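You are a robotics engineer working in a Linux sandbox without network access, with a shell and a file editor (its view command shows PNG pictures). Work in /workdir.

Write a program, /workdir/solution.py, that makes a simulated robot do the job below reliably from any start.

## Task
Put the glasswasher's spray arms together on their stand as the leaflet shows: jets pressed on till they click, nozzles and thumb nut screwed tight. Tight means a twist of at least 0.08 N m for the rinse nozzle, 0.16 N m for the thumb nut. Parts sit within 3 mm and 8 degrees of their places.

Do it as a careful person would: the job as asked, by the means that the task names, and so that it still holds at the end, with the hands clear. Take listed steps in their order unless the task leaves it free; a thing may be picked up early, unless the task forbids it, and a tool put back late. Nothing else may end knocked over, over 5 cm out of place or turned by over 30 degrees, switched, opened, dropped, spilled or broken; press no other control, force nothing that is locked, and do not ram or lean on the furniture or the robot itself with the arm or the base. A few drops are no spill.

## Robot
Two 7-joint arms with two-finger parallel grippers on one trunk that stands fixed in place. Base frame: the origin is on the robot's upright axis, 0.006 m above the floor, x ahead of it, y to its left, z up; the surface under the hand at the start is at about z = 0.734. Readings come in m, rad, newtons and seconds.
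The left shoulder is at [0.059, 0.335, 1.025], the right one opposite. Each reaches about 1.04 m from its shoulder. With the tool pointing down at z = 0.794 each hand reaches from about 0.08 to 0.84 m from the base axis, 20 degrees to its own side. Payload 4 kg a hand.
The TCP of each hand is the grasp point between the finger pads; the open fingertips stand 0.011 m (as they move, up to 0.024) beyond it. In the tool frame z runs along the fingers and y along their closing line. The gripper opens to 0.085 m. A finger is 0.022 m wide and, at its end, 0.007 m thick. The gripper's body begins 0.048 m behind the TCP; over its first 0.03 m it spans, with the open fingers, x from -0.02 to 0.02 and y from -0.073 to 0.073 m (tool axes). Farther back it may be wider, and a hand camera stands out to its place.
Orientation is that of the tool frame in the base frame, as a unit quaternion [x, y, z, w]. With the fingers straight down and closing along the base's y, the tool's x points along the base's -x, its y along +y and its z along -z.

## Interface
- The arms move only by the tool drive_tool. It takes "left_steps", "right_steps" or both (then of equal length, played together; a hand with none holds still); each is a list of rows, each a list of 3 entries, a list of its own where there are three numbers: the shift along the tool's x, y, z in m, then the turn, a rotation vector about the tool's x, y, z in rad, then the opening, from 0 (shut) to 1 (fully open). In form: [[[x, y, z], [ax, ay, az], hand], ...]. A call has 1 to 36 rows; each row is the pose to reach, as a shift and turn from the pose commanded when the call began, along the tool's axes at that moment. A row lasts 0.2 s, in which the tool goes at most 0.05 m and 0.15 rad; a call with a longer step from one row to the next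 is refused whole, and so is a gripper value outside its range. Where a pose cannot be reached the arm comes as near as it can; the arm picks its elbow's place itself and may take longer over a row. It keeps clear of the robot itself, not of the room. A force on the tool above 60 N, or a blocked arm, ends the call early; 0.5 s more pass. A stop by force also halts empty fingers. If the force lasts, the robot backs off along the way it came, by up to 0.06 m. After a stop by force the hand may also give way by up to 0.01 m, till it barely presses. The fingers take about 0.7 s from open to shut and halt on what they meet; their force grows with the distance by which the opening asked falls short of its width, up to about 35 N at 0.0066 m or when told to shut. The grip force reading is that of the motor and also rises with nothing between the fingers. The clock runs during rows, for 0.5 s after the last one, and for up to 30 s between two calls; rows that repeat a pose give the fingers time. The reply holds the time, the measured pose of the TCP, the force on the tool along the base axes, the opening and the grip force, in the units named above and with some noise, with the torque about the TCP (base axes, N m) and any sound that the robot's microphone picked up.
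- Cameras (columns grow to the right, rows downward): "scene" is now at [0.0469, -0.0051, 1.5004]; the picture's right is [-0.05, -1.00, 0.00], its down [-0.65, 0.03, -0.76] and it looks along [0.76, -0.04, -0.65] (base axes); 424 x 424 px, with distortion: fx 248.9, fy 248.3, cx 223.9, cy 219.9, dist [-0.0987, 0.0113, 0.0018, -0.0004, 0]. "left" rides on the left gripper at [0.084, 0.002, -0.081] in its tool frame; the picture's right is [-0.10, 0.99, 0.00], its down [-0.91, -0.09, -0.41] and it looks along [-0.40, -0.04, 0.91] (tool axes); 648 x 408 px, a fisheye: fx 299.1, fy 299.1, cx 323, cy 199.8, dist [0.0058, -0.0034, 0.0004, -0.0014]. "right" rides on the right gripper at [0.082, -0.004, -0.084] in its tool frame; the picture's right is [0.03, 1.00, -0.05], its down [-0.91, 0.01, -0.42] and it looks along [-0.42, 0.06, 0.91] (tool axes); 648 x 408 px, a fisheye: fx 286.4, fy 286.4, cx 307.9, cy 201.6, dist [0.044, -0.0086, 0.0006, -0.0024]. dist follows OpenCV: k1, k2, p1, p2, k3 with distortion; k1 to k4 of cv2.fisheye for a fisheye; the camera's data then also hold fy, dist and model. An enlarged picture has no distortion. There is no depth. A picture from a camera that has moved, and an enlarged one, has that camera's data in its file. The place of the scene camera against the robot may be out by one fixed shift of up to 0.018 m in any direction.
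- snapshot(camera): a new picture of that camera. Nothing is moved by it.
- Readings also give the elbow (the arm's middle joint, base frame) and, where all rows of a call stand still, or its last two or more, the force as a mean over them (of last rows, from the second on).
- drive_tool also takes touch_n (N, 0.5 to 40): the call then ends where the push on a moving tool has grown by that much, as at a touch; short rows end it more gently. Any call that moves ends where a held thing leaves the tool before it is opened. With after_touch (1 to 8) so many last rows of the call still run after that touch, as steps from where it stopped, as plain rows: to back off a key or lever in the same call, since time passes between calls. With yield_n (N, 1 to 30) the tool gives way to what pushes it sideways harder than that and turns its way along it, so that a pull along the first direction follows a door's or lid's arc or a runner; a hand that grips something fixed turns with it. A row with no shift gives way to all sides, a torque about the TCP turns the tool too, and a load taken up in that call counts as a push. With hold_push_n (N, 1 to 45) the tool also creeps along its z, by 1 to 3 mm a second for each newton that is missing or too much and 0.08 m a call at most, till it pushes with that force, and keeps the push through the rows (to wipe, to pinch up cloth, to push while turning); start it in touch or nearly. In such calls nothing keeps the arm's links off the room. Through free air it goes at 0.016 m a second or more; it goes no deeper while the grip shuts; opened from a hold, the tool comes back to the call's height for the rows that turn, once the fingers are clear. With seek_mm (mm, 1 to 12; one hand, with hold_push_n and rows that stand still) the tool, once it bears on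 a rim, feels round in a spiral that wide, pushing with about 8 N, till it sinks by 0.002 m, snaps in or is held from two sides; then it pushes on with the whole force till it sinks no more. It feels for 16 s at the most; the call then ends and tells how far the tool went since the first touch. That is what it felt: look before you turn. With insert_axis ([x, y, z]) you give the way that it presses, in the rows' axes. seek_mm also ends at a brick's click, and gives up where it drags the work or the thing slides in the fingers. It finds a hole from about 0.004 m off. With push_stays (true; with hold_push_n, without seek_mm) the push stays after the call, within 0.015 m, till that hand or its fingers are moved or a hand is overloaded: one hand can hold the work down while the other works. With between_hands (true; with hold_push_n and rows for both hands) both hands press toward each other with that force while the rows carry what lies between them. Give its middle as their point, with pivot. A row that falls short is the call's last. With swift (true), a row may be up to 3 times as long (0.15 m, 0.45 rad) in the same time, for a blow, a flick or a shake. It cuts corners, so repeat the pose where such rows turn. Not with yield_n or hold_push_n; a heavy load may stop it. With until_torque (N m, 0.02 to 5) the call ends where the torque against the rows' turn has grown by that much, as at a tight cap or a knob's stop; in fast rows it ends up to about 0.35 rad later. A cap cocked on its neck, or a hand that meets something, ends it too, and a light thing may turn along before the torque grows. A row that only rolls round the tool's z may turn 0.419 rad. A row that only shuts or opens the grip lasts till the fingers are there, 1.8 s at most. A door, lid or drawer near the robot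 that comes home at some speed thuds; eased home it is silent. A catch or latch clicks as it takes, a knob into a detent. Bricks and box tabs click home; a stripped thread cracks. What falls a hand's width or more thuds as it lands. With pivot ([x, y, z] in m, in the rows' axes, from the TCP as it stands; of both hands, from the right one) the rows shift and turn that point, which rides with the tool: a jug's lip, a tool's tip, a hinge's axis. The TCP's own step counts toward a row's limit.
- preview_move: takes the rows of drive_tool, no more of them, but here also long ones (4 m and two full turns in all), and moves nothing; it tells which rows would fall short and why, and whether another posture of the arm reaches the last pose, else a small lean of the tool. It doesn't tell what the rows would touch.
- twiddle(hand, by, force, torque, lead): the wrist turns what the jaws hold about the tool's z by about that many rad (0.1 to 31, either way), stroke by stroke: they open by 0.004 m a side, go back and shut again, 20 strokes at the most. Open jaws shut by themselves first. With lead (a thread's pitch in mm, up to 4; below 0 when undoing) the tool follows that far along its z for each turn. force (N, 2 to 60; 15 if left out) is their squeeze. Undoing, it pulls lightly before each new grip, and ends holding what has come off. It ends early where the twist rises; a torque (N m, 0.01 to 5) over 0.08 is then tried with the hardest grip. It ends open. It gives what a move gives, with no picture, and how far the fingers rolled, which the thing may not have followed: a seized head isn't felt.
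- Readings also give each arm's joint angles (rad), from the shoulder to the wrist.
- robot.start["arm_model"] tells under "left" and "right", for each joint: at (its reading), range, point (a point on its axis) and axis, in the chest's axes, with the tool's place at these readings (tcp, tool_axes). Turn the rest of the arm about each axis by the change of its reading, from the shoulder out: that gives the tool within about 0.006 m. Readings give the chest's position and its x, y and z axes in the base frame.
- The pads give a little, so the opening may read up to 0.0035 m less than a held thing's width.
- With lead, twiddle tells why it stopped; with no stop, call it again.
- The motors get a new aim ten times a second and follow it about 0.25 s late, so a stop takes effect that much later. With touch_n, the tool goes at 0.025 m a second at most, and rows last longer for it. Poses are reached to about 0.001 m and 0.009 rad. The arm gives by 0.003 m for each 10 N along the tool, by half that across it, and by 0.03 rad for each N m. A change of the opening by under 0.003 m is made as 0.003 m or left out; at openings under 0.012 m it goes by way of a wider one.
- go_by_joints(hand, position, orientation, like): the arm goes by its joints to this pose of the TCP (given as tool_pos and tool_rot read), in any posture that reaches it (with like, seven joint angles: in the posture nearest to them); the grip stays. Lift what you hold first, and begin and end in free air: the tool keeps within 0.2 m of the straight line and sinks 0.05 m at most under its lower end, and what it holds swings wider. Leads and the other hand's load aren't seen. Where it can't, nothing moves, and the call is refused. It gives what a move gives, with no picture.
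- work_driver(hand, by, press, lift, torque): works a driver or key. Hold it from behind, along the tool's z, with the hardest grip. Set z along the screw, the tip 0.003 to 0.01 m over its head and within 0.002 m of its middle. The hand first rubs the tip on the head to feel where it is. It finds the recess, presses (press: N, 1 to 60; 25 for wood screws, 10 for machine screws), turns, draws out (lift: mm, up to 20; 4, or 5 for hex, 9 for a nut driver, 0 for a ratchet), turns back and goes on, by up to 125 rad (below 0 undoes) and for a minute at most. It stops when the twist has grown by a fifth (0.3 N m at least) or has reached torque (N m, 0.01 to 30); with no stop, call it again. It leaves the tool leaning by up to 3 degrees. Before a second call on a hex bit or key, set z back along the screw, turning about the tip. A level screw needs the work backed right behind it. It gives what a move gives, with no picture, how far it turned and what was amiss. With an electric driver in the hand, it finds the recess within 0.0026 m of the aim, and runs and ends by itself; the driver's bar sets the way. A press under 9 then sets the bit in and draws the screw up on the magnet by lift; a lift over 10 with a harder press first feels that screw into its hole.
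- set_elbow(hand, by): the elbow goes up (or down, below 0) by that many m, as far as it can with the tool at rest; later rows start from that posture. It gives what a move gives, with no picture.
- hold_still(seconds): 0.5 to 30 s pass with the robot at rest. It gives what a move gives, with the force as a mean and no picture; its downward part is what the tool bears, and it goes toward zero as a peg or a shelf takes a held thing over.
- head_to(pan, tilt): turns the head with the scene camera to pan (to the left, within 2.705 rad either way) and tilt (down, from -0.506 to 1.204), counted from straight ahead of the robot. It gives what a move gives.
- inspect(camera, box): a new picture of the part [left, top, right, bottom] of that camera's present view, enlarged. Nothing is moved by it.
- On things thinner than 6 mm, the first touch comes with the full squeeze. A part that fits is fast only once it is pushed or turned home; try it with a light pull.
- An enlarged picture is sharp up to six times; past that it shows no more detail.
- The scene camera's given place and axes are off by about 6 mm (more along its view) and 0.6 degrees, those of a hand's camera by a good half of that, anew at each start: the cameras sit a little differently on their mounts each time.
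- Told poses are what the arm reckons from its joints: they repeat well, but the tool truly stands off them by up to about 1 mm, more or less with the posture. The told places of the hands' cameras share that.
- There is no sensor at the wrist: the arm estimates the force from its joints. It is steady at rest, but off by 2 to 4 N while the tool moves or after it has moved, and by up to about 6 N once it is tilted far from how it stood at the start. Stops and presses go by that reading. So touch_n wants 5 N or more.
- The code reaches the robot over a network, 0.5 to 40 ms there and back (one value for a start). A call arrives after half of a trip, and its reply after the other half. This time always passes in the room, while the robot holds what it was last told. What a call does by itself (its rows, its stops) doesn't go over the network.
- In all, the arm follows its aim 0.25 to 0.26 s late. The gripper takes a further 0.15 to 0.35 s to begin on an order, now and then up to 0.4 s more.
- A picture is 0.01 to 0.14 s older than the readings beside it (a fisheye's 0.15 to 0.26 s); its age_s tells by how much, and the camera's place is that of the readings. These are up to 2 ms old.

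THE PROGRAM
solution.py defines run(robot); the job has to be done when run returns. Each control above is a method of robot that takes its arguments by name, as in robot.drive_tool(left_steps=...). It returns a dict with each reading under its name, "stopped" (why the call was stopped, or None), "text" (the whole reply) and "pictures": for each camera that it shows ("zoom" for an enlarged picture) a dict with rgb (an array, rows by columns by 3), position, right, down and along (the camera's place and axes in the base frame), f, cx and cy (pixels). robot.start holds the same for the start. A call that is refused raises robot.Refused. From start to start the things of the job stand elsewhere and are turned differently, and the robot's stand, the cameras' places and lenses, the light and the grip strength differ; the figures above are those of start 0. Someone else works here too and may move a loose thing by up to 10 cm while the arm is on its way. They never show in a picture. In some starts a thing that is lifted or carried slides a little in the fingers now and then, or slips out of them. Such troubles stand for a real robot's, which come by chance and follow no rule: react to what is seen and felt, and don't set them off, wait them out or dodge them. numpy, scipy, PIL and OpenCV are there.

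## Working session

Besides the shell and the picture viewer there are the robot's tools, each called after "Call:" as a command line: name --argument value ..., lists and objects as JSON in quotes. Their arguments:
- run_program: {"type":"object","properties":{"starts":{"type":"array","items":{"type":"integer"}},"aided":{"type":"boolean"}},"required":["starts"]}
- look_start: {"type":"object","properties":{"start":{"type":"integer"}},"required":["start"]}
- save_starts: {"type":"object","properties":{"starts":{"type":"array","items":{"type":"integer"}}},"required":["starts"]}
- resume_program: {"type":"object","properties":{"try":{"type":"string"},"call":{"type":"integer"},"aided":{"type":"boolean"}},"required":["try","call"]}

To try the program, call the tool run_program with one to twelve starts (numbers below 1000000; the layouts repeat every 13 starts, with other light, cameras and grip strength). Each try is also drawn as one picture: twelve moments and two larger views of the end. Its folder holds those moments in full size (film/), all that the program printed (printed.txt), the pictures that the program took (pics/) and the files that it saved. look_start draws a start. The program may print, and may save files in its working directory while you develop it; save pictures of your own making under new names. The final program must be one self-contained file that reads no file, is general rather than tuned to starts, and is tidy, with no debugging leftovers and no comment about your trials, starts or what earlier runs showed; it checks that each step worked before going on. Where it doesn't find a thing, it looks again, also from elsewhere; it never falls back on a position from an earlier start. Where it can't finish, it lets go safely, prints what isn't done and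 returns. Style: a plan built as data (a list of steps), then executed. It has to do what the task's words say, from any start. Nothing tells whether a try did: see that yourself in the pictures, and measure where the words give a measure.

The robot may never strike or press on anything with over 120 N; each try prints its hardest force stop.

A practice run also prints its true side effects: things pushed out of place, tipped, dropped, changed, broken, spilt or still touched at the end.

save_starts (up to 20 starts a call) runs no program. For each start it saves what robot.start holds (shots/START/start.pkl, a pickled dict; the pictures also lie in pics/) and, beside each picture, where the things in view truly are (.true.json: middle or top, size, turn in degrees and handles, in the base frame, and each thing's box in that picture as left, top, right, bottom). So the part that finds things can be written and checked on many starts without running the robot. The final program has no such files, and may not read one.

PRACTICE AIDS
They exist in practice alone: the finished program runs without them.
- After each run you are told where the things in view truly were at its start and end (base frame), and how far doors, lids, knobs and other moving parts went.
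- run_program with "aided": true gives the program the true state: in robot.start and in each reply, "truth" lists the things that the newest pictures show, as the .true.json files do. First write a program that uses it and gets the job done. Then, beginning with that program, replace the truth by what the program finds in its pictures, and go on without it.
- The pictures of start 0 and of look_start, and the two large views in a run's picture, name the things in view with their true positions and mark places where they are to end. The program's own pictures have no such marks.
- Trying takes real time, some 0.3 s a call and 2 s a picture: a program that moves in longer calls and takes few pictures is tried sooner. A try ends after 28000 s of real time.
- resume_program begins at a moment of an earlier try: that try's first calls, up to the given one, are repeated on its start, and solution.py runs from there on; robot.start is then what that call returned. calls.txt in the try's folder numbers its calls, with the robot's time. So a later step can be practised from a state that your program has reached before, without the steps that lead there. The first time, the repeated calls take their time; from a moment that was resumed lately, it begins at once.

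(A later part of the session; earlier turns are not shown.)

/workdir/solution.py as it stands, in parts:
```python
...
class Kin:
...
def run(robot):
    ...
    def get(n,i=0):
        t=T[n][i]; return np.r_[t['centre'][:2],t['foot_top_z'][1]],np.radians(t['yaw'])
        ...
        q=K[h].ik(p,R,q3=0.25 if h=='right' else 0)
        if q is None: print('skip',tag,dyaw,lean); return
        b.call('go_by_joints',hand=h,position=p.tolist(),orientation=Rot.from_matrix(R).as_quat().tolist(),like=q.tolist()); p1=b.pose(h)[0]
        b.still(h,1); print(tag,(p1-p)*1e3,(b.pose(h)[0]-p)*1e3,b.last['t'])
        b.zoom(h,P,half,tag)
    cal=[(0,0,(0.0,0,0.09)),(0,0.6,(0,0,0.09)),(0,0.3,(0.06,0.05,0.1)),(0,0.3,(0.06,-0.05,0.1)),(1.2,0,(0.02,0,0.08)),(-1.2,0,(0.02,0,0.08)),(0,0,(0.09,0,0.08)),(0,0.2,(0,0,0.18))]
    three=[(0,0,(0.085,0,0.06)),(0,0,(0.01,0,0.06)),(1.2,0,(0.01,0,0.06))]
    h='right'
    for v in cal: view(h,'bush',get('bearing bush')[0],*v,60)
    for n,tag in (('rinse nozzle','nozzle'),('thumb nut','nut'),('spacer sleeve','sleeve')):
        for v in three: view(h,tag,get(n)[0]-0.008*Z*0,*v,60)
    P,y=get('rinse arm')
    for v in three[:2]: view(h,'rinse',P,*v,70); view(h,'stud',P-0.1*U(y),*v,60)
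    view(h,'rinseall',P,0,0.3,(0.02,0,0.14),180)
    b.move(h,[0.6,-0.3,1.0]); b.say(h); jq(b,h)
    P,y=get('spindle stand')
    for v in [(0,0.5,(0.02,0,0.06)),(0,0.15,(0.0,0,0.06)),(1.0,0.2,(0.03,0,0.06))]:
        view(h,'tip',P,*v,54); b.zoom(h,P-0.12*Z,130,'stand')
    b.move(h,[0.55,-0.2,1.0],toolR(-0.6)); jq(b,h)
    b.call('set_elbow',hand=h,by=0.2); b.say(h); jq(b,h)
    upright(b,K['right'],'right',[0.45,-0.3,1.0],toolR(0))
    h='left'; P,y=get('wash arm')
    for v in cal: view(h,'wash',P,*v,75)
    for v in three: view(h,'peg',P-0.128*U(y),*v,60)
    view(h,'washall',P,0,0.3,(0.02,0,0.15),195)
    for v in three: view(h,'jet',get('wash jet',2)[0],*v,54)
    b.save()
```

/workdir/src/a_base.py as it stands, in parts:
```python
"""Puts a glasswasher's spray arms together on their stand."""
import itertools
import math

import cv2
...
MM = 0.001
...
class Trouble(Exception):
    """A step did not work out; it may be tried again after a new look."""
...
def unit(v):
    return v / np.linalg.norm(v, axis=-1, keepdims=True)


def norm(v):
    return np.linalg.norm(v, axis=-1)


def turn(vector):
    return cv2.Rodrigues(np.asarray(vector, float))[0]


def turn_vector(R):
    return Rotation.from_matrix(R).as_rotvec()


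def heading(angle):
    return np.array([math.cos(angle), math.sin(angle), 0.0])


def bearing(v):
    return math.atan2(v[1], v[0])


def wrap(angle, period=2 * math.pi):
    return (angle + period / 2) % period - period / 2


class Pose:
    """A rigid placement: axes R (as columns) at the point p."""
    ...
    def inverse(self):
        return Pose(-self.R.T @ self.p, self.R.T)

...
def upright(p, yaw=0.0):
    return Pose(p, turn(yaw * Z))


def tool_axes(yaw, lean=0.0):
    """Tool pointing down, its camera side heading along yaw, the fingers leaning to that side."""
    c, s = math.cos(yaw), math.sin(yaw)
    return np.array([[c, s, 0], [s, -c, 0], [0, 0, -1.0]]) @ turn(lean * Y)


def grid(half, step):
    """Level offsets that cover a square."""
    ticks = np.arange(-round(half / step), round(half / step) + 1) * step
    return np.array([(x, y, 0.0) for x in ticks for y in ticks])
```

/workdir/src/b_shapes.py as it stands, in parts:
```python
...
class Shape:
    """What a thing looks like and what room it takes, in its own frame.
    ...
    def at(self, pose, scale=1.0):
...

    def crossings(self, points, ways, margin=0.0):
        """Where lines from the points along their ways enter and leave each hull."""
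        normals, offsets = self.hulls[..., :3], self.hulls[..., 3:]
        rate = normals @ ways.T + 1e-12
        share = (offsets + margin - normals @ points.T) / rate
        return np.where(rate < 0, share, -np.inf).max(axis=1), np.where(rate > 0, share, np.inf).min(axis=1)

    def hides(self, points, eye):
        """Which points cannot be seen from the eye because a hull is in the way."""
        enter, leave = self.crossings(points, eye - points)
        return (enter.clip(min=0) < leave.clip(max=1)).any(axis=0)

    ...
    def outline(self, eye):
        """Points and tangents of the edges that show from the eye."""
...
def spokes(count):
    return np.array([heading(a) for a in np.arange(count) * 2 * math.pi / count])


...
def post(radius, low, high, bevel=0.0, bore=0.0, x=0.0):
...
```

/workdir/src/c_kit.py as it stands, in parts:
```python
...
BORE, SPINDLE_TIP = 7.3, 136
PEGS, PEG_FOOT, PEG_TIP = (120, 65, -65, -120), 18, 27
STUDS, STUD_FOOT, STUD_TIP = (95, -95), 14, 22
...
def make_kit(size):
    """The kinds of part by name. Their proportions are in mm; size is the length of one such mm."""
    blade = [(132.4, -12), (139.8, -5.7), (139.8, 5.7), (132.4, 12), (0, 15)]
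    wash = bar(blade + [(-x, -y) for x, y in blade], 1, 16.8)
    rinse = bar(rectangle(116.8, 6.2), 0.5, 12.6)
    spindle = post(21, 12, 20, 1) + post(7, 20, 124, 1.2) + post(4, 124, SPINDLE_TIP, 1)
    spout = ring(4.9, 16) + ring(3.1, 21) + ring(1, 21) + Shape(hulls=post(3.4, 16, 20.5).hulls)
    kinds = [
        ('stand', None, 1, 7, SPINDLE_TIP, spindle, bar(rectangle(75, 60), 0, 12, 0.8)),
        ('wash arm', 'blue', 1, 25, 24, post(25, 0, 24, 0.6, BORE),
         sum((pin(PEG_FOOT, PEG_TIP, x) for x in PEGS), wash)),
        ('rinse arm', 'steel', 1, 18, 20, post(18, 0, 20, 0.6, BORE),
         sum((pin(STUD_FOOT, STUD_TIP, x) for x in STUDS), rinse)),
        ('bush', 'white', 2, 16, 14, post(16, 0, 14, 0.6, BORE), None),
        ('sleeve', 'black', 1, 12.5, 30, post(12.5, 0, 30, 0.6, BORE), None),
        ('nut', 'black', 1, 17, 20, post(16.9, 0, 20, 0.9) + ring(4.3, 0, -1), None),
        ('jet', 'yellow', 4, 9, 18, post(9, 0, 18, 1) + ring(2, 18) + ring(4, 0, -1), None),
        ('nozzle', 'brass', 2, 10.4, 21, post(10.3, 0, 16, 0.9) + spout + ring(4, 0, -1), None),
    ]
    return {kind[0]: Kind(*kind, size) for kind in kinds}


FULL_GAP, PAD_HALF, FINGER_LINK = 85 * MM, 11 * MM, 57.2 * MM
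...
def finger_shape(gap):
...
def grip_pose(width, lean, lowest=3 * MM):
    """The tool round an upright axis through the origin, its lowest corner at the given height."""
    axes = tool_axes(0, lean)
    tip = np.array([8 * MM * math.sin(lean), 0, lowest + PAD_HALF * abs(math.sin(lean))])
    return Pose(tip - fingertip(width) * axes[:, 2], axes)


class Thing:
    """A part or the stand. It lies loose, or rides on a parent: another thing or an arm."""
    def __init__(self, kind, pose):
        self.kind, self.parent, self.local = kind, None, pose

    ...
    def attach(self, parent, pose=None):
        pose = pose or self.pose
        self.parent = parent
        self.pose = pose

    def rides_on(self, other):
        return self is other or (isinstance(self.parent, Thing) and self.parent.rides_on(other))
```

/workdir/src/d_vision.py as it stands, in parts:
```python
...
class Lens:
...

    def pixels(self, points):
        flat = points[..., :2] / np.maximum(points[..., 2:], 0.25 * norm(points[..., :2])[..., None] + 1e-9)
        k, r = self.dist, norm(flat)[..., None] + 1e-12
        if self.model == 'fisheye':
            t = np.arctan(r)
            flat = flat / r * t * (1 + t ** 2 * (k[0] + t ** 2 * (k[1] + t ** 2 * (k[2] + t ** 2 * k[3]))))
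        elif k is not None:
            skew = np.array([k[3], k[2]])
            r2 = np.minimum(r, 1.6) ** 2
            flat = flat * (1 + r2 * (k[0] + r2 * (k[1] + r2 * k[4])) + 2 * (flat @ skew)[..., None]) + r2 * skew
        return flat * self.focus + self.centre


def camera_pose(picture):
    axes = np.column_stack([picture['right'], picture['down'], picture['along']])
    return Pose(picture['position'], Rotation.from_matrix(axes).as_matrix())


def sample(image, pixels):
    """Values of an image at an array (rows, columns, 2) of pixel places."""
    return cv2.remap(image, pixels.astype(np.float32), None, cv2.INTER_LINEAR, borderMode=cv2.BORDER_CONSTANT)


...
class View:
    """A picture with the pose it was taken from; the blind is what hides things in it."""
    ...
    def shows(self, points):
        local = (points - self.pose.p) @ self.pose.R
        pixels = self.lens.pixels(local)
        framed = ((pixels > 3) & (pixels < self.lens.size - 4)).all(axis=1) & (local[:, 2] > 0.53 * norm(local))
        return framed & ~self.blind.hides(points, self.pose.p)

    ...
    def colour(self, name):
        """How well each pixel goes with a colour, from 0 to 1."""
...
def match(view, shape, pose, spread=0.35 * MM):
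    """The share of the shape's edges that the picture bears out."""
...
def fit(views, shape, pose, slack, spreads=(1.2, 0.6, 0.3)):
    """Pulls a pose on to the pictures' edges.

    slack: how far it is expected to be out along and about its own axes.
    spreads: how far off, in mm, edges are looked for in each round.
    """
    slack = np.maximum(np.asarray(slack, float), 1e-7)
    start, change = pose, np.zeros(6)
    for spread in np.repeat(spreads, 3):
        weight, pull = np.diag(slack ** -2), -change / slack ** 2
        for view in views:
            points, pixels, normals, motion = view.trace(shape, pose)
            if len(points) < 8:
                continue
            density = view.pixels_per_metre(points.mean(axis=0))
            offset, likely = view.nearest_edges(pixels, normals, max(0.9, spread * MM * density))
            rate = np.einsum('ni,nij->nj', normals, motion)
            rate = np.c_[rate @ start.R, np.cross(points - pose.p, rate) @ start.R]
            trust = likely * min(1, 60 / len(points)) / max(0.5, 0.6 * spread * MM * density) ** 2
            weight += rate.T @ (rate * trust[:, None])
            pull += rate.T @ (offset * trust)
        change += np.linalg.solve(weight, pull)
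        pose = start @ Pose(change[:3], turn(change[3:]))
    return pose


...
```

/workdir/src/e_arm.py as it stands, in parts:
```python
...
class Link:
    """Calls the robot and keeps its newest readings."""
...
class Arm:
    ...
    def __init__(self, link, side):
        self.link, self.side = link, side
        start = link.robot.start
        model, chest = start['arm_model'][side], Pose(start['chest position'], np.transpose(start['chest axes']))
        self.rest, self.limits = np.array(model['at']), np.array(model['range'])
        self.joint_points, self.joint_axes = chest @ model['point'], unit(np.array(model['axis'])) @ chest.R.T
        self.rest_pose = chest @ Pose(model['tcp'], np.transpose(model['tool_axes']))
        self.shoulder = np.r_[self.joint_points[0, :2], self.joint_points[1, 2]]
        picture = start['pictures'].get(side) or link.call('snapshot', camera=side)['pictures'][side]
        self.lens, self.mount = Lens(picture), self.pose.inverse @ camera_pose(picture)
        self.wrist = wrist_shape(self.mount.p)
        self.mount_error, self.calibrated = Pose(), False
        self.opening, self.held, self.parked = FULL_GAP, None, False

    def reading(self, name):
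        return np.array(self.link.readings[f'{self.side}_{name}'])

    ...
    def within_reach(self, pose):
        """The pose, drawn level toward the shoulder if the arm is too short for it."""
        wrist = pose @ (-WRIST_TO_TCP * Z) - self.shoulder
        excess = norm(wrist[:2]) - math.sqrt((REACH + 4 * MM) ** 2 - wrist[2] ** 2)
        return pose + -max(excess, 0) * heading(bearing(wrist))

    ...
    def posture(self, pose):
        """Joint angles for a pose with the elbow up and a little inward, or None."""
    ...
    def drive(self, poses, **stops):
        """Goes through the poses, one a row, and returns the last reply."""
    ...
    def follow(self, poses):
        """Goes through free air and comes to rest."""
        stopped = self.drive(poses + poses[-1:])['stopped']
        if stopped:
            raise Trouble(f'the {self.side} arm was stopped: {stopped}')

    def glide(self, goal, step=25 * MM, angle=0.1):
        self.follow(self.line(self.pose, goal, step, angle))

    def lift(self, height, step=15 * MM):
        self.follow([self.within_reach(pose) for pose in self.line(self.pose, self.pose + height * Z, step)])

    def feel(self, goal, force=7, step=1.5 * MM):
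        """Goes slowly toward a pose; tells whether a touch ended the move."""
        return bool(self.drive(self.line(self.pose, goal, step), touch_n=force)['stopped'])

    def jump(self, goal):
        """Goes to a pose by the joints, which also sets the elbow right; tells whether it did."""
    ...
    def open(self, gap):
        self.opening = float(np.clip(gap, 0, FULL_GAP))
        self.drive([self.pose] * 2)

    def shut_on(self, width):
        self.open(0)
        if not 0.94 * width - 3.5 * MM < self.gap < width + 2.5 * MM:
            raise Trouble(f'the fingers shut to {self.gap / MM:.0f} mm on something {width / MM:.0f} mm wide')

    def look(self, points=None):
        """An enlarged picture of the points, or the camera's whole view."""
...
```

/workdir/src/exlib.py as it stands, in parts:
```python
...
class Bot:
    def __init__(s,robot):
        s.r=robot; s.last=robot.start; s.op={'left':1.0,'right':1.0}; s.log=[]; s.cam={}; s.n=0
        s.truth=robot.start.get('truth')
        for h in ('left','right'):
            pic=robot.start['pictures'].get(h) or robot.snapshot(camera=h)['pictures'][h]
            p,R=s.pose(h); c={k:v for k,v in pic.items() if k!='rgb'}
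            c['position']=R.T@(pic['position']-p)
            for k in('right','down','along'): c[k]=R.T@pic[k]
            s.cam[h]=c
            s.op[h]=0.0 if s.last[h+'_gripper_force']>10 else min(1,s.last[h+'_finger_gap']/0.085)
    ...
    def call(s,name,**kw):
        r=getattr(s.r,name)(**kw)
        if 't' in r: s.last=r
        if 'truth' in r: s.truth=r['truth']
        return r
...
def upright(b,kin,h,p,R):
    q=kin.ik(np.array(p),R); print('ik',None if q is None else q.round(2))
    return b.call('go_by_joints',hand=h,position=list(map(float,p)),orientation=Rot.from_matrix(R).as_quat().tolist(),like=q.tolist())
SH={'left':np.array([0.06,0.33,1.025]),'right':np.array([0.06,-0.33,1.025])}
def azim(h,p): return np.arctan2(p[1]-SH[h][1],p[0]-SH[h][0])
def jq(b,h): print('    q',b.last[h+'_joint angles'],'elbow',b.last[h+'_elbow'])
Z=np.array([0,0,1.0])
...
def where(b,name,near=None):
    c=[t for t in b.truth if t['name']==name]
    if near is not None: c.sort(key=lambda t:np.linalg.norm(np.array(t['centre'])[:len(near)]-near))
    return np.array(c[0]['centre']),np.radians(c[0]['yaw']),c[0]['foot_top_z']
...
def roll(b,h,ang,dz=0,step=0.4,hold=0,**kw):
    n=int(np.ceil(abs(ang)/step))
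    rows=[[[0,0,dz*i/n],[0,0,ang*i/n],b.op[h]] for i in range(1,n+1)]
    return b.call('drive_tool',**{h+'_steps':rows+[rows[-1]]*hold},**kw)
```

```bash
cd /workdir && python3 - <<'E'
s=open('src/d_vision.py').read()
s=s.replace('''    def pixels(self, points):
        return self.lens.pixels((points''','''    def behind(self, shape):
        """The same picture with one more shape known to be in the way."""
        view = copy.copy(self)
        view.blind = self.blind + Shape(hulls=shape.hulls)
        return view

    def pixels(self, points):
        return self.lens.pixels((points''')
open('src/d_vision.py','w').write(s)
s=open('src/a_base.py').read()
s=s.replace("import itertools\nimport math\n","import copy\nimport itertools\nimport math\nfrom collections import namedtuple\n")
s=s.replace('''def grid(half''','''def inside(outline, point):
    """How far a point lies within a level outline; negative outside it."""
    return cv2.pointPolygonTest(np.float32(outline[:, :2]), (float(point[0]), float(point[1])), True)


def convex(points):
    return points[cv2.convexHull(np.float32(points[:, :2]), returnPoints=False)[:, 0]]


def cheapest(options):
    """The option (cost, ...) of least finite cost, or None."""
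    return min((option for option in options if math.isfinite(option[0])), key=lambda option: option[0], default=None)


def grid(half''')
open('src/a_base.py','w').write(s)
s=open('src/b_shapes.py').read()
s=s.replace('''    def crossings(''','''    def near(self, point, radius):
        """The shape with only those edges that lie near a point."""
        return Shape(self.edges[norm(self.edges[:, 0] - point) < radius],
                     [post for post in self.posts if norm(post[1] - point) < radius], self.hulls)

    def crossings(''')
open('src/b_shapes.py','w').write(s)
E
cat > src/f_bench.py <<'E'
# ---------------------------------------------------------------- what is known of the bench

TABLE_GUESS, TRAY_FLOOR, TRAY_RIM = 0.74, 4 * MM, 15 * MM
TILE, FINE = 42 * MM, 1.5 * MM
NO_SHIFT = np.zeros((1, 3))
SEEN, STAND_SEEN, ARM_SEEN = 0.3, 0.33, 0.22


def tray_outlines(views, height, centre, half):
    """Corners of the green patches of a tray's size on a level plane, the most tray-like first."""
    step = 3 * MM
    points = np.r_[centre[:2], height] + grid(half, step)
    side = math.isqrt(len(points))
    green = np.zeros((side, side), np.float32)
    for view in views:
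        green = np.maximum(green, sample(view.colour('green'), view.pixels(points).reshape(side, side, 2)))
    mask = cv2.morphologyEx(np.uint8(green > 0.5), cv2.MORPH_OPEN, np.ones((3, 3)))
    mask = cv2.morphologyEx(mask, cv2.MORPH_CLOSE, np.ones((15, 15)))
    outlines = []
    for contour in cv2.findContours(mask, cv2.RETR_EXTERNAL, cv2.CHAIN_APPROX_NONE)[0]:
        if 0.02 < cv2.contourArea(contour) * step ** 2 < 0.2:
            corners = cv2.boxPoints(cv2.minAreaRect(contour))[:, ::-1] * step + points[0, :2]
            outlines.append(np.c_[corners, [height] * 4])
    return sorted(outlines, key=lambda outline: norm(outline.mean(axis=0)[:2] - centre[:2]))


class Bench:
    """The table, the trays, the stand and the parts, as far as they have been seen."""

    def __init__(self):
        self.table, self.size, self.measured = TABLE_GUESS, MM, False
        self.kit = make_kit(self.size)
        self.trays, self.loose, self.fitted = [], [], {}
        self.stand_began = None

    @property
    def stand(self):
        return self.fitted['stand']

    @property
    def things(self):
        return self.loose + list(self.fitted.values())

    @property
    def overhead(self):
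        """A height of the TCP at which the hand passes over all the work."""
        return self.table + 0.22

    def floor(self, point):
        """The point of the table or of a tray under a point."""
        in_tray = any(inside(tray, point) > 0 for tray in self.trays)
        return np.r_[point[:2], self.table + TRAY_FLOOR * in_tray]

    def obstacles(self, *left_out):
        """Points on everything that a hand could meet."""
        points = [thing.points for thing in self.things if thing not in left_out]
        for tray in self.trays:
            for a, b in zip(tray, np.roll(tray, 1, axis=0)):
                points.append(np.linspace(a, b, 45) * [1, 1, 0] + (self.table + TRAY_RIM) * Z)
        return np.vstack(points + [np.empty((0, 3))])

    def assembly(self, *left_out):
        """The stand with what is on it, in the base frame."""
        return sum((thing.kind.shape.at(thing.pose) for thing in self.fitted.values() if thing not in left_out), Shape())

    def point(self, seat, height):
        """A point on the axis of a seat."""
        return self.fitted[seat.on].pose @ (np.array([seat.x, 0, height]) * self.size)

    def missing(self):
        names = [thing.kind.name for thing in self.things]
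        return [kind for kind in self.kit.values() if kind.colour and names.count(kind.name) < kind.count]

    def candidates(self, views, core, shape, colour, centre, half, keep):
        """Fits of an upright thing anywhere in a square of the bench, best first."""
        poses = [Pose(self.floor(centre + shift)) for shift in grid(half, TILE)]
        slack = [2 * MM, 2 * MM, 0.5 * MM if self.measured else 6 * MM, 0, 0]
        found = search(views, core, poses, grid(TILE / 2, FINE), FINE, slack + [0], colour, keep)
        if shape is not core:
            yaws = np.arange(0, math.pi, 0.025)
            found = [search(views, shape, [upright(pose.p, yaw) for yaw in yaws], NO_SHIFT, 2 * FINE,
                            slack + [0.03], colour, 2)[0] for _, pose in found]
        return sorted(found, key=lambda entry: -entry[0])

    def take_stock(self, view, centre, half):
        """Looks for the missing parts in a picture."""
        view = view.behind(self.assembly())
        found = [(score, Thing(kind, pose)) for kind in self.missing()
                 for score, pose in self.candidates([view], kind.core, kind.shape, kind.colour, centre, half, kind.count + 3)]
        for score, thing in sorted(found, key=lambda entry: -entry[0]):
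            taken = any(other.kind.shape.distance(other.pose.inverse @ thing.middle[None]) < 5 * MM for other in self.things)
            if score > SEEN and not taken and thing.kind in self.missing():
                self.loose.append(thing)

    def check_loose(self, part, view):
        """Makes sure from close by that a loose part lies where it was seen."""
        kind = part.kind
        slack = [2 * MM, 2 * MM, 0.4 * MM, 0, 0, 0 if kind.round else 0.03]
        score, pose = search([view], kind.shape, [part.pose], grid(6 * MM, MM), MM, slack, kind.colour, 2)[0]
        if score < SEEN:
            self.loose.remove(part)
            raise Trouble(f'the {kind.name} is not where it was seen')
        part.pose = pose

    def check_held(self, part, view):
        """Finds how a part lies in the fingers."""
        kind, pose = part.kind, part.pose
        shifts = grid(6 * MM, MM)[:, [0, 2, 1]] @ pose.R.T
        poses = [pose.turned(pitch * pose.R[:, 1], part.middle) for pitch in (0, -0.12, 0.12)]
        yaw = 0 if kind.round else 0.05
        kept = fit([view], kind.shape, pose, [MM, 0.5 * MM, 0.3 * MM, 0.003, 0.01, yaw])
        kept_score = match(view, kind.shape, kept)
        score, slid = search([view], kind.shape, poses, shifts, MM, [3 * MM, 0.5 * MM, 3 * MM, 0.01, 0.1, yaw])[0]
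        if max(score, kept_score) < SEEN:
            raise Trouble(f'the {kind.name} cannot be made out in the fingers')
        part.pose = slid if score > kept_score + 0.04 else kept

    def stack(self):
        """The round things on the spindle, in the stand's frame."""
        return sum((thing.kind.core.at(Pose(thing.local.p)) for thing in self.fitted.values()
                    if thing.parent and thing.parent is self.stand), Shape())

    def find_stand(self, views, centre, half):
        """Looks for the stand in a square of the bench; tells whether it is there."""
        kind, stack = self.kit['stand'], self.stack()
        score, pose = self.candidates(views, kind.core + stack, kind.shape + stack, None, centre, half, 5)[0]
        if score > STAND_SEEN:
            stand = self.fitted.setdefault('stand', Thing(kind, pose))
            stand.pose = upright(pose.p, stand.pose.yaw + wrap(pose.yaw - stand.pose.yaw, math.pi))
            self.stand_began = self.stand_began or pose
        return score > STAND_SEEN

    def track(self, views):
        """Brings the poses of the stand and of the arms on it up to date."""
        stand = self.stand
        shape = stand.kind.shape + self.stack()
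        on_axis = [thing for thing in self.fitted.values() if thing is stand or (thing.parent is stand and thing.kind.round)]
        past_arms = [view.behind(self.assembly(*on_axis)) for view in views]
        poses = [stand.pose.turned(yaw * Z) for yaw in np.linspace(-0.2, 0.2, 11)]
        score, pose = search(past_arms, shape, poses, grid(8 * MM, 2 * MM), 2 * MM, [3 * MM, 3 * MM, 0.2 * MM, 0, 0, 0.03], keep=2)[0]
        if score > STAND_SEEN:
            stand.pose = pose
        elif not self.find_stand(views, stand.pose.p, 0.13):
            raise Trouble('the stand is not where it was seen')
        for arm in self.fitted.values():
            if arm.parent is stand and not arm.kind.round:
                self.track_arm(arm, views)

    def track_arm(self, arm, views):
        riders = [thing for thing in self.fitted.values() if thing.parent is arm]
        shape = sum((thing.kind.shape.at(thing.local) for thing in riders), arm.kind.shape)
        shape.skin = arm.kind.shape.skin
        views = [view.behind(self.assembly(arm, *riders)) for view in views]
        foot, middle = self.stand.pose @ (arm.seat.z * self.size * Z), arm.kind.height / 2 * Z
        for swing in (0.15, math.pi / 2):
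            poses = [upright(foot + middle, arm.pose.yaw + yaw) @ Pose(R=turn(tilt * Y)) @ Pose(-middle)
                     for yaw in np.arange(-swing, swing, 0.025) for tilt in (-0.06, 0, 0.06)]
            slack = [0.5 * MM, 0.5 * MM, 0.5 * MM, 0.02, 0.04, 0.03]
            score, pose = search(views, shape, poses, NO_SHIFT, 2 * FINE, slack, arm.kind.colour, 3)[0]
            if score > ARM_SEEN:
                arm.pose = pose
                return
        raise Trouble(f'the {arm.kind.name} cannot be made out on the stand')

    def sight(self, thing, point, views):
        """The place of a point of a fitted thing, from the edges next to it."""
        views = [view.behind(self.assembly(thing)) for view in views]
        local = thing.pose.inverse @ point
        return fit(views, thing.kind.shape.near(local, 28 * MM), thing.pose, [MM, MM, MM, 0, 0, 0], (0.7, 0.3)) @ local

    def height_on(self, seat, views, travel):
        """How far over its seat a part is seen on the seat's axis, or None if it is not there."""
        kind, parent = self.kit[seat.kind], self.fitted[seat.on]
        riders = [thing for thing in self.fitted.values() if thing.rides_on(self.fitted.get(seat.name))]
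        views = [view.behind(self.assembly(*riders)) for view in views]
        home = Pose(self.point(seat, seat.z), parent.pose.R)
        poses = [home @ Pose(height * Z) for height in np.arange(0, travel + MM, 2 * MM)]
        score, pose = search(views, kind.core, poses, grid(MM, MM), MM, [0.4 * MM, 0.4 * MM, 2 * MM, 0.02, 0.02, 0], kind.colour, 3)[0]
        return (home.inverse @ pose.p)[2] if score > SEEN else None


E
python3 - <<'E'
s=open('/workdir/src/c_kit.py').read()
s=s.replace("self.kind, self.parent, self.local = kind, None, pose","self.kind, self.local, self.parent, self.seat = kind, pose, None, None")
open('/workdir/src/c_kit.py','w').write(s)
E
cat > src/g_moves.py <<'E'
# ---------------------------------------------------------------- moving about the bench

LEANS = (0.0, 0.15, 0.3, 0.42, 0.54, 0.66, 0.8, 0.92)
TWISTS = np.linspace(-1.75, 1.75, 15)
PLAY = 12 * MM
CALIBRATION_VIEWS = ((0, 0.4, 0.21), (0, 0, 0.19), (0.9, 0.1, 0.19), (0.9, 0.55, 0.19), (0, 0.8, 0.19),
                     (-0.9, 0.55, 0.19), (-0.9, 0.1, 0.19), (0, 0.4, 0.16), (0, 0.4, 0.3))


class Mover:
    """Chooses poses for the hands and takes them there, clear of what is on the bench."""

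    def __init__(self, robot):
        self.link, self.bench = Link(robot), Bench()
        self.arms = [Arm(self.link, side) for side in ('right', 'left')]
        self.ahead = float(robot.start['head pan, tilt'][0])

    def strain(self, arm, pose):
        """The cost of a pose by reach, wrist twist and how far the hand juts out of the work area."""
        stretch, twist = arm.stretch(pose), abs(arm.twist(pose))
        if not 0.3 < stretch < REACH or twist > 2.0:
            return math.inf
        shoulders = [other.shoulder + 0.12 * spokes(4) for other in self.arms]
        area = convex(np.vstack(self.bench.trays + shoulders))
        corners = pose @ [(x, y, z) for x, y, z in itertools.product((-0.05, 0.05), (-0.05, 0.05), (-0.1, -0.33))]
        jut = max(0.0, -min(inside(area, point) for point in [*corners, pose @ (arm.mount.p + 0.02 * X)]))
        return (max(0.0, stretch - 0.68) / 0.04) ** 2 + (twist / 1.3) ** 2 + (jut / 0.03) ** 2

    def crowding(self, arm, pose, body, obstacles):
        """The cost of a pose by how near the hand comes to things, there and on the way down to it."""
        points = pose.inverse @ obstacles[norm(obstacles - pose.p) < 0.28]
        if body.rise(points, pose.R[2], 1.5 * MM) > 0:
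            return math.inf
        return (max(0.0, 9 * MM - body.distance(points)) / (4 * MM)) ** 2

    def cost(self, arm, pose, body, obstacles, headroom):
        cost = max(self.strain(arm, pose), self.strain(arm, pose + headroom * Z))
        return cost + self.crowding(arm, pose, body, obstacles) if math.isfinite(cost) else cost

    def clear_of(self, pose, body, obstacles, margin):
        """The pose, raised as far as the hand needs to be clear of the obstacles."""
        points = pose.inverse @ obstacles[norm(obstacles - pose.p) < 0.35]
        return pose + body.rise(points, pose.R[2], margin) * Z

    def carry(self, arm, goal):
        """Goes up, across and down to a pose, no higher than what lies between calls for."""
        start, body, obstacles = arm.pose, arm.body(), self.bench.obstacles(arm.held)
        line = [start] + arm.line(start, goal, 15 * MM, 0.08)
        margin = 22 * MM if len(line) > 9 else 9 * MM
        heights = np.array([self.clear_of(pose, body, obstacles, margin).p[2] for pose in line])
        heights = np.minimum(np.maximum.accumulate(heights), np.maximum.accumulate(heights[::-1])[::-1])
        places = np.arange(len(line))
        heights = (heights - 15 * MM * (abs(places[:, None] - places) - 1).clip(min=0)).max(axis=1)
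        poses = [start]
        for pose in [pose + (height - pose.p[2]) * Z for pose, height in zip(line, heights)] + [goal]:
            poses += arm.line(poses[-1], arm.within_reach(pose))
        arm.follow(poses[1:])

    def rise(self, arm):
        """Takes a hand straight up over all the work."""
        if arm.pose.p[2] < self.bench.overhead - 5 * MM:
            arm.lift(self.bench.overhead - arm.pose.p[2], 25 * MM)

    def travel(self, arm, goal):
        """Takes a hand to a pose, with the other hand out of its way."""
        for other in self.arms:
            if other is not arm:
                self.park(other)
        arm.parked = False
        far = norm((goal.p - arm.pose.p)[:2]) > 0.2 or abs(arm.twist(goal) - arm.twist(arm.pose)) > 0.6
        if not arm.held and (far or abs(arm.reading('joint angles')[2] - ELBOW_IN) > 0.55):
            self.rise(arm)
            arm.jump(arm.within_reach(goal + max(0.0, self.bench.overhead - goal.p[2]) * Z))
        self.carry(arm, goal)

    def park(self, arm):
        if not arm.parked:
            self.rise(arm)
            point = arm.shoulder + 0.3 * heading(self.ahead)
            goal = Pose(np.r_[point[:2], self.bench.overhead + 0.08], tool_axes(self.ahead))
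            if not arm.jump(goal):
                arm.glide(goal)
            arm.parked = True

    def nearest_arm(self, point):
        return min(self.arms, key=lambda arm: norm(arm.shoulder - point) - 0.05 * arm.calibrated - 0.03 * (not arm.parked))

    def overlook(self, arm, point, half, height=0.39, twist=0.0):
        """A picture of a square of the bench from above."""
        point = self.bench.floor(point)
        options = []
        for lean, aside in itertools.product((0.25, 0.4, 0.55, 0.7), (0, -0.3, 0.3)):
            yaw = arm.bearing(point) + twist + aside
            axes = tool_axes(yaw, lean)
            eye = point + height * (math.cos(lean - 0.25) * Z - math.sin(lean - 0.25) * heading(yaw))
            pose = Pose(eye - axes @ arm.camera.p, axes)
            pose += max(0.0, self.bench.overhead - pose.p[2]) * Z
            options.append((self.strain(arm, pose) + 8 * lean, pose))
        if not cheapest(options):
            raise Trouble(f'the {arm.side} hand cannot get over {point.round(2)}')
        self.travel(arm, cheapest(options)[1])
        if not arm.held and arm.opening < FULL_GAP:
            arm.open(FULL_GAP)
        return arm.look(point + half * spokes(8))

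    def viewpoint(self, arm, pose, point, earlier, slant=0.0):
        """A pose near the given one from which a point shows past the hand, and differently than before."""
        body, obstacles, assembly = arm.body(), self.bench.obstacles(arm.held), self.bench.assembly()
        marks = point + MM * Z + 9 * MM * np.vstack([spokes(8), NO_SHIFT])
        options = []
        for shift in grid(0.06, 0.02):
            candidate = self.clear_of(arm.within_reach(pose + shift + 24 * MM * Z) + -6 * MM * Z, body, obstacles, 12 * MM)
            camera = candidate @ arm.camera
            sight = unit(camera.p - point)
            hidden = (body.hides(candidate.inverse @ marks, arm.camera @ (25 * MM * Z)) | assembly.hides(marks, camera.p)).mean()
            cost = 20 * hidden + norm(candidate.p - pose.p) / 0.05 + 0.5 * self.strain(arm, candidate)
            cost += (max(0.0, math.acos(-sight @ camera.R[:, 2]) - 0.4) / 0.05) ** 2
            if earlier:
                cost += (max(0.0, 0.3 - norm(sight - unit(earlier[0].pose.p - point))) / 0.08) ** 2
            else:
                cost += ((norm(sight[:2]) - slant) / 0.15) ** 2
            options.append((cost, candidate))
        if not cheapest(options):
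            raise Trouble(f'the {arm.side} hand cannot get a view of {point.round(2)}')
        return cheapest(options)[1]

    def calibrate(self, arm, name, top):
        """Looks at the top of one part from many sides to learn how the hand's camera truly sits.

        The first time, this also gives the size of the kit and the height of the table.
        """
        bench = self.bench
        kind = bench.kit[name]
        guess = np.r_[np.zeros(6), top, 1.0]
        doubt = np.r_[[3 * MM] * 3, [0.005] * 3, 0.01, 0.01, (MM, 0.003) if bench.measured else (0.015, 0.06)]
        state, sightings = guess, []

        def misses(values):
            error, found = Pose(values[:3], turn(values[3:6])), [(values - guess) / doubt]
            for camera, seen in sightings:
                miss = (camera @ error).inverse @ values[6:9] - seen * values[9]
                found.append((miss - 0.6 * unit(seen) * (miss @ unit(seen))) / (0.2 * MM))
            return np.concatenate(found)

        for twist, lean, distance in CALIBRATION_VIEWS:
            top = state[6:9]
            axes = tool_axes(arm.bearing(top) + twist, lean)
            pose = Pose(top - axes @ (arm.camera @ (distance * Z)), axes)
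            pose += max(0.0, bench.table + 0.075 - pose.p[2]) * Z
            if self.strain(arm, pose) > 2.5:
                continue
            if not arm.jump(pose + 50 * MM * Z):
                continue
            arm.glide(pose)
            view = arm.look(top + (kind.radius + 14 * MM) * spokes(8))
            shape = kind.core.at(Pose(-kind.height * state[9] * Z), state[9])
            poses = [Pose(top + share * (view.pose.p - top)) for share in np.linspace(-0.12, 0.12, 11)]
            score, found = search([view], shape, poses, grid(14 * MM, MM), MM, [5 * MM] * 3 + [0] * 3, kind.colour)[0]
            if score < 0.45:
                raise Trouble(f'the {name} is not where it was seen')
            sightings.append((view.pose @ arm.mount_error.inverse, view.pose.inverse @ found.p / state[9]))
            state = least_squares(misses, state, x_scale=doubt, loss='soft_l1').x
            arm.mount_error = Pose(state[:3], turn(state[3:6]))
        if len(sightings) < 3 or np.percentile(abs(misses(state)), 85) > 4:
            raise Trouble(f'the views of the {arm.side} camera do not agree')
        arm.calibrated = True
        if not bench.measured:
            bench.table += state[8] - kind.height * state[9] - bench.floor(state[6:9])[2]
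            bench.size, bench.measured = bench.size * state[9], True
            bench.kit = make_kit(bench.size)

    def choose_grasp(self, part, goals, headroom, best_lean):
        """The hand and grip for taking a part to one of the goals, given as (cost, pose).

        Returns the arm, the part's pose, the tool's pose on the part, and the goal.
        """
        width = 2 * part.kind.radius
        obstacles = self.bench.obstacles(part)
        options = []
        for arm in self.arms:
            body = arm.body(width + PLAY)
            for lean, skew in itertools.product(LEANS, [0] if part.kind.round else [0, -0.1, 0.1, -0.2, 0.2]):
                hold = upright(NO_SHIFT[0], skew) @ grip_pose(width, lean)
                yaws = arm.bearing(part.pose.p) + TWISTS if part.kind.round else part.pose.yaw + np.array([0, math.pi])
                starts = [upright(part.pose.p, yaw) for yaw in yaws]
                start = cheapest((self.cost(arm, pose @ hold, body, obstacles, 50 * MM), pose) for pose in starts)
                end = start and cheapest((cost + self.cost(arm, pose @ hold, body, obstacles, headroom), pose)
                                         for cost, pose in goals)
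                if end:
                    cost = start[0] + end[0] + ((lean - best_lean) / 0.3) ** 2 + 25 * abs(skew) + 30 * (not arm.calibrated)
                    options.append((cost, arm, start[1], hold, end[1]))
        for _, arm, start, hold, end in sorted(options, key=lambda option: option[0]):
            if arm.posture(start @ hold) is not None and arm.posture(end @ hold) is not None:
                return arm, start, hold, end
        raise Trouble(f'no hand can take the {part.kind.name} to its place')

    def close_in(self, arm, pose):
        """Lowers the open fingers round something."""
        arm.glide(pose + max(0.0, arm.pose.p[2] - pose.p[2] - 4 * MM) * Z)
        if arm.feel(pose, 8, 3 * MM) and norm(arm.pose.p - pose.p) > 2 * MM:
            raise Trouble('the fingers met something on their way down')

    def pick(self, arm, part, hold):
        """Takes up a loose part."""
        kind = part.kind
        over = part.pose @ hold + (kind.height + 14 * MM) * Z
        if arm.pose.p[2] > self.bench.overhead - 10 * MM or arm.opening > 2 * kind.radius + PLAY:
            arm.open(2 * kind.radius + PLAY)
        self.travel(arm, over)
        if arm.opening != 2 * kind.radius + PLAY:
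            arm.open(2 * kind.radius + PLAY)
        self.bench.check_loose(part, arm.look(part.middle + (kind.radius * (1 if kind.round else 2) + 14 * MM) * spokes(8)))
        self.close_in(arm, part.pose @ hold)
        part.came_from = part.pose
        arm.shut_on(2 * kind.radius)
        part.attach(arm)
        part.local += -part.local.p[1] * Y
        arm.held = part
        arm.lift(20 * MM, 7 * MM)

    def let_go(self, arm, parent=None, pose=None):
        part, arm.held = arm.held, None
        part.attach(parent, pose)
        arm.open(2 * part.kind.radius + PLAY)

    def shove(self, thing, grips, width, shift, angle):
        """Grips a thing of the assembly, slides it by a shift and swings it by an angle round the spindle.

        grips: frames on the thing, on the line between the fingers at the height of their lowest corner.
        """
        bench = self.bench

        def moved(pose, share):
            return pose.turned(share * angle * Z, bench.stand.pose.p) + share * shift

        moving = [other for other in bench.things if other.rides_on(bench.stand if norm(shift) else thing)]
        everything, resting = bench.obstacles(), bench.obstacles(*moving)
        options = []
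        for arm in (arm for arm in self.arms if arm.calibrated):
            body = arm.body(width + PLAY)
            for grip, lean in itertools.product(grips, LEANS):
                hold = grip @ grip_pose(width, lean, 0)
                pose = thing.pose @ hold
                cost = self.cost(arm, pose, body, everything, 60 * MM) + (lean / 0.5) ** 2 + 0.5 * arm.parked
                for share in (0.33, 0.67, 1):
                    cost += self.cost(arm, moved(pose, share), body, resting, 60 * MM) / 3 if math.isfinite(cost) else 0
                options.append((cost, arm, hold, grip))
        if not cheapest(options):
            raise Trouble(f'no hand can get hold of the {thing.kind.name}')
        _, arm, hold, grip = cheapest(options)
        arm.open(width + PLAY)
        over = self.clear_of(thing.pose @ hold + 45 * MM * Z, arm.body(0), everything, 15 * MM)
        self.travel(arm, arm.within_reach(over))
        expected = thing.pose @ grip.p
        bench.track([arm.look(bench.assembly().skin[:, 0])])
        if norm(thing.pose @ grip.p - expected) > 8 * MM:
            raise Trouble(f'the {thing.kind.name} has moved')
        level = upright(thing.pose @ grip.p, (thing.pose @ grip).yaw) @ grip.inverse @ hold
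        self.close_in(arm, level)
        arm.shut_on(width)
        start, count = arm.pose, 3 + int(norm(shift) / (5 * MM) + abs(angle) / 0.05)
        arm.follow([moved(start, 0.5 - 0.5 * math.cos(math.pi * i / count)) for i in range(1, count + 1)])
        carried = bench.stand if norm(shift) else thing
        carried.pose = moved(carried.pose, 1)
        arm.open(width + PLAY)
        arm.lift(over.p[2] - level.p[2], 10 * MM)
        return arm


E
cat > src/h_job.py <<'E'
# ---------------------------------------------------------------- the steps of the job

ARM_SAG, SCREWING_REACH = 0.062, 0.68
BAR_GRIPS = {'wash arm': ((44, 92), 27, 4), 'rinse arm': ((44, 62), 13, 3)}


class Job(Mover):
    """The things that the plan's steps do. Each checks its result and may be called again."""

    def find_trays(self):
        """Finds the trays roughly with the head's camera, before and after the arms draw back."""
        pictures = [self.link.call('snapshot', camera='scene')['pictures']['scene']]
        for arm in self.arms:
            self.park(arm)
        pan, tilt = self.link.robot.start['head pan, tilt']
        for aside in (0, -0.4, 0.4):
            if aside:
                self.link.call('head_to', pan=float(pan + aside), tilt=float(tilt))
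                self.link.call('hold_still', seconds=0.5)
            pictures.append(self.link.call('snapshot', camera='scene')['pictures']['scene'])
            views = [View(picture, camera_pose(picture)) for picture in pictures]
            outlines = tray_outlines(views, self.bench.table, 0.4 * heading(self.ahead), 0.75)
            self.bench.trays = [outline for outline in outlines if norm(outline.mean(axis=0)[:2]) < 1.0][:2]
            if len(self.bench.trays) == 2:
                return
        raise Trouble('two trays are not to be seen')

    def outline_tray(self, arm, index):
        """Measures a tray from the hand that is over it."""
        bench = self.bench
        middle = bench.trays[index].mean(axis=0)
        outlines = tray_outlines([arm.look()], bench.table + TRAY_RIM, middle, 0.3)
        if not outlines or norm(outlines[0].mean(axis=0) - middle) > 0.15:
            raise Trouble('a tray is not where it was seen')
        bench.trays[index] = outlines[0]

    def calibrate_cameras(self):
        bench = self.bench
        for index in range(len(bench.trays)):
            arm = self.nearest_arm(bench.trays[index].mean(axis=0))
            if arm.calibrated:
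                continue
            view = self.overlook(arm, bench.trays[index].mean(axis=0), 0.19)
            self.outline_tray(arm, index)
            middle, between = bench.trays[index].mean(axis=0), np.mean(bench.trays, axis=(0, 1))
            options = []
            for scale, name in itertools.product([1] if bench.measured else [0.92, 1, 1.08], ('bush', 'wash arm', 'sleeve', 'jet')):
                kind = make_kit(bench.size * scale)[name]
                for score, pose in bench.candidates([view], kind.core, kind.core, kind.colour, middle, 0.15, 2):
                    top = pose @ (kind.height * Z)
                    awkward = norm(top - between) + 3 * max(0.0, norm((top - arm.shoulder)[:2]) - 0.65)
                    if score > 0.4:
                        options.append((awkward - 30 * min(kind.radius / scale, 16 * MM) - 0.3 * score, name, top))
            if not options:
                raise Trouble('no part is to be seen on a tray')
            self.calibrate(arm, *cheapest(options)[1:])

    def find_parts(self):
        """Looks over the trays, and then round them, till every part is found."""
        bench = self.bench
        for index in sorted(range(len(bench.trays)), key=lambda i: self.nearest_arm(bench.trays[i].mean(axis=0)).parked):
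            if bench.missing():
                middle = bench.trays[index].mean(axis=0)
                arm = self.nearest_arm(middle)
                view = self.overlook(arm, middle, 0.2)
                self.outline_tray(arm, index)
                bench.take_stock(view, middle, 0.2)
        if bench.missing():
            raise Trouble('not found: ' + ', '.join(kind.name for kind in bench.missing()))

    def find_stand(self):
        between = np.mean(self.bench.trays, axis=(0, 1))
        for shift, twist in ((0, 0), (-0.08, 0.5), (0.08, -0.5)):
            point = between + shift * heading(self.ahead)
            view = self.overlook(self.nearest_arm(point), point, 0.19, twist=twist)
            if self.bench.find_stand([view], point, 0.15):
                return
        raise Trouble('the stand is not to be seen')

    def review(self, arm=None):
        """Looks at the whole assembly from above."""
        point = self.bench.stand.pose.p
        view = self.overlook(arm or self.nearest_arm(point), point, 0.17, 0.35)
        self.bench.track([view])
        return view

    def shortfall(self, pose):
        """How far the worst of the three threads would be out of an upright hand's reach, with the stand at a pose."""
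        threads = pose @ np.outer([0, *STUDS], self.bench.size * Y)
        distances = [norm((threads - arm.shoulder)[:, :2]) for arm in self.arms if arm.calibrated]
        return max(0.0, float(np.min(distances, axis=0).max()) - SCREWING_REACH)

    def elbow_room(self, pose):
        """How far the stand's plate would be from the trays, and the wash arm from the loose parts."""
        bench = self.bench
        plate = pose @ (np.array([(x, y, 0) for x in (-75, 0, 75) for y in (-60, 0, 60)]) * bench.size)
        blade = pose @ np.outer(np.linspace(-130, 130, 14), bench.size * X)
        parts = np.vstack([part.points for part in bench.loose if part.kind.round] + [np.full((1, 3), 9.0)])[::3]
        return (-max(inside(tray, corner) for tray in bench.trays for corner in plate),
                norm((parts[:, None] - blade)[..., :2]).min())

    def slide_stand(self, shift):
        bench = self.bench
        if 'rinse arm' in bench.fitted:
            arm = self.shove_arm(bench.fitted['rinse arm'], shift, 0)
        else:
            stack = max(thing.local.p[2] + thing.kind.height if thing.parent else 45 * MM for thing in bench.fitted.values())
            grips = [upright((stack + 5 * MM) * Z, yaw) for yaw in np.arange(0, 2 * math.pi, 0.3)]
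            arm = self.shove(bench.stand, grips, 2 * bench.stand.kind.radius, shift, 0)
        self.review(arm)

    def shove_arm(self, part, shift, angle):
        places, width, low = BAR_GRIPS[part.kind.name]
        size = self.bench.size
        grips = [upright(np.array([side * x, 0, low]) * size, yaw) for x in places for side in (-1, 1) for yaw in (0, math.pi)]
        return self.shove(part, grips, width * size, shift, angle)

    def draw_stand_near(self):
        """Slides the stand to where an upright hand reaches all three threads."""
        bench = self.bench
        for _ in range(2):
            pose, table = bench.stand.pose, convex(np.vstack(bench.trays))
            least = min(8 * MM, self.elbow_room(pose)[0] - MM)
            options = []
            for shift in grid(0.2, 0.01):
                cost = norm(shift) + 4 * self.shortfall(pose + shift) + 8 * max(0.0, 55 * MM - inside(table, pose.p + shift))
                if cost < 0.8:
                    plate, blade = self.elbow_room(pose + shift)
                    if min(plate, self.elbow_room(pose + shift / 2)[0]) > least:
                        options.append((cost + 2 * max(0.0, 25 * MM - plate) + 2 * max(0.0, 50 * MM - blade), shift))
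            if not options or norm(cheapest(options)[1]) < 15 * MM:
                return
            self.slide_stand(cheapest(options)[1])

    def return_stand(self):
        """Slides the stand back to where it stood."""
        for _ in range(3):
            shift = (self.bench.stand_began.p - self.bench.stand.pose.p) * [1, 1, 0]
            if norm(shift) < 30 * MM:
                return
            self.slide_stand(shift - 12 * MM * unit(shift))
        raise Trouble('the stand does not go back to its place')

    def true_up(self, tolerance=0.05):
        """Swings the spray arms to the directions that the leaflet shows."""
        bench = self.bench
        for _ in range(5):
            arms = [part for part in bench.fitted.values() if part.seat and not part.kind.round]
            angles = [wrap(bench.stand.pose.yaw + part.seat.yaw - part.pose.yaw, math.pi) for part in arms]
            if max(map(abs, angles), default=0) < tolerance:
                return
            worst = int(np.argmax(np.abs(angles)))
            self.review(self.shove_arm(arms[worst], NO_SHIFT[0], angles[worst]))
        raise Trouble('the spray arms do not stay as the leaflet shows')

    def fetch(self, seat):
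        """Takes up a part for a seat. Returns the arm and the part's heading on the stand."""
        bench = self.bench
        self.find_parts()
        kind, home = bench.kit[seat.kind], bench.point(seat, seat.z)
        on_spindle = seat.on == 'stand' and seat.z < 100
        goals = [(3 * (drop > 0) + (0 if kind.round or step % 12 == 0 else 12 + abs(wrap(step, 12))),
                  upright(home + drop * Z, bench.stand.pose.yaw + seat.yaw + step * math.pi / 12))
                 for step in range(24) for drop in ((0, 20 * MM) if on_spindle else (0,))]
        headroom = (seat.tip - seat.z) * bench.size + 20 * MM
        parts = sorted((part for part in bench.loose if part.kind.name == seat.kind), key=lambda part: norm(part.pose.p - home))
        for part in parts:
            try:
                arm, part.pose, hold, goal = self.choose_grasp(part, goals, headroom, 0.5 if seat.z < 50 and on_spindle else 0.15)
            except Trouble:
                continue
            self.pick(arm, part, hold)
            return arm, goal.yaw - bench.stand.pose.yaw
        raise Trouble(f'no hand can take a {seat.kind} to its place')

    def study(self, arm, where, pose_at):
        """Takes two pictures of a point of the assembly, from about where the hand is to work on it."""
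        bench, part, views = self.bench, arm.held, []
        for wide in (True, False):
            point = where()
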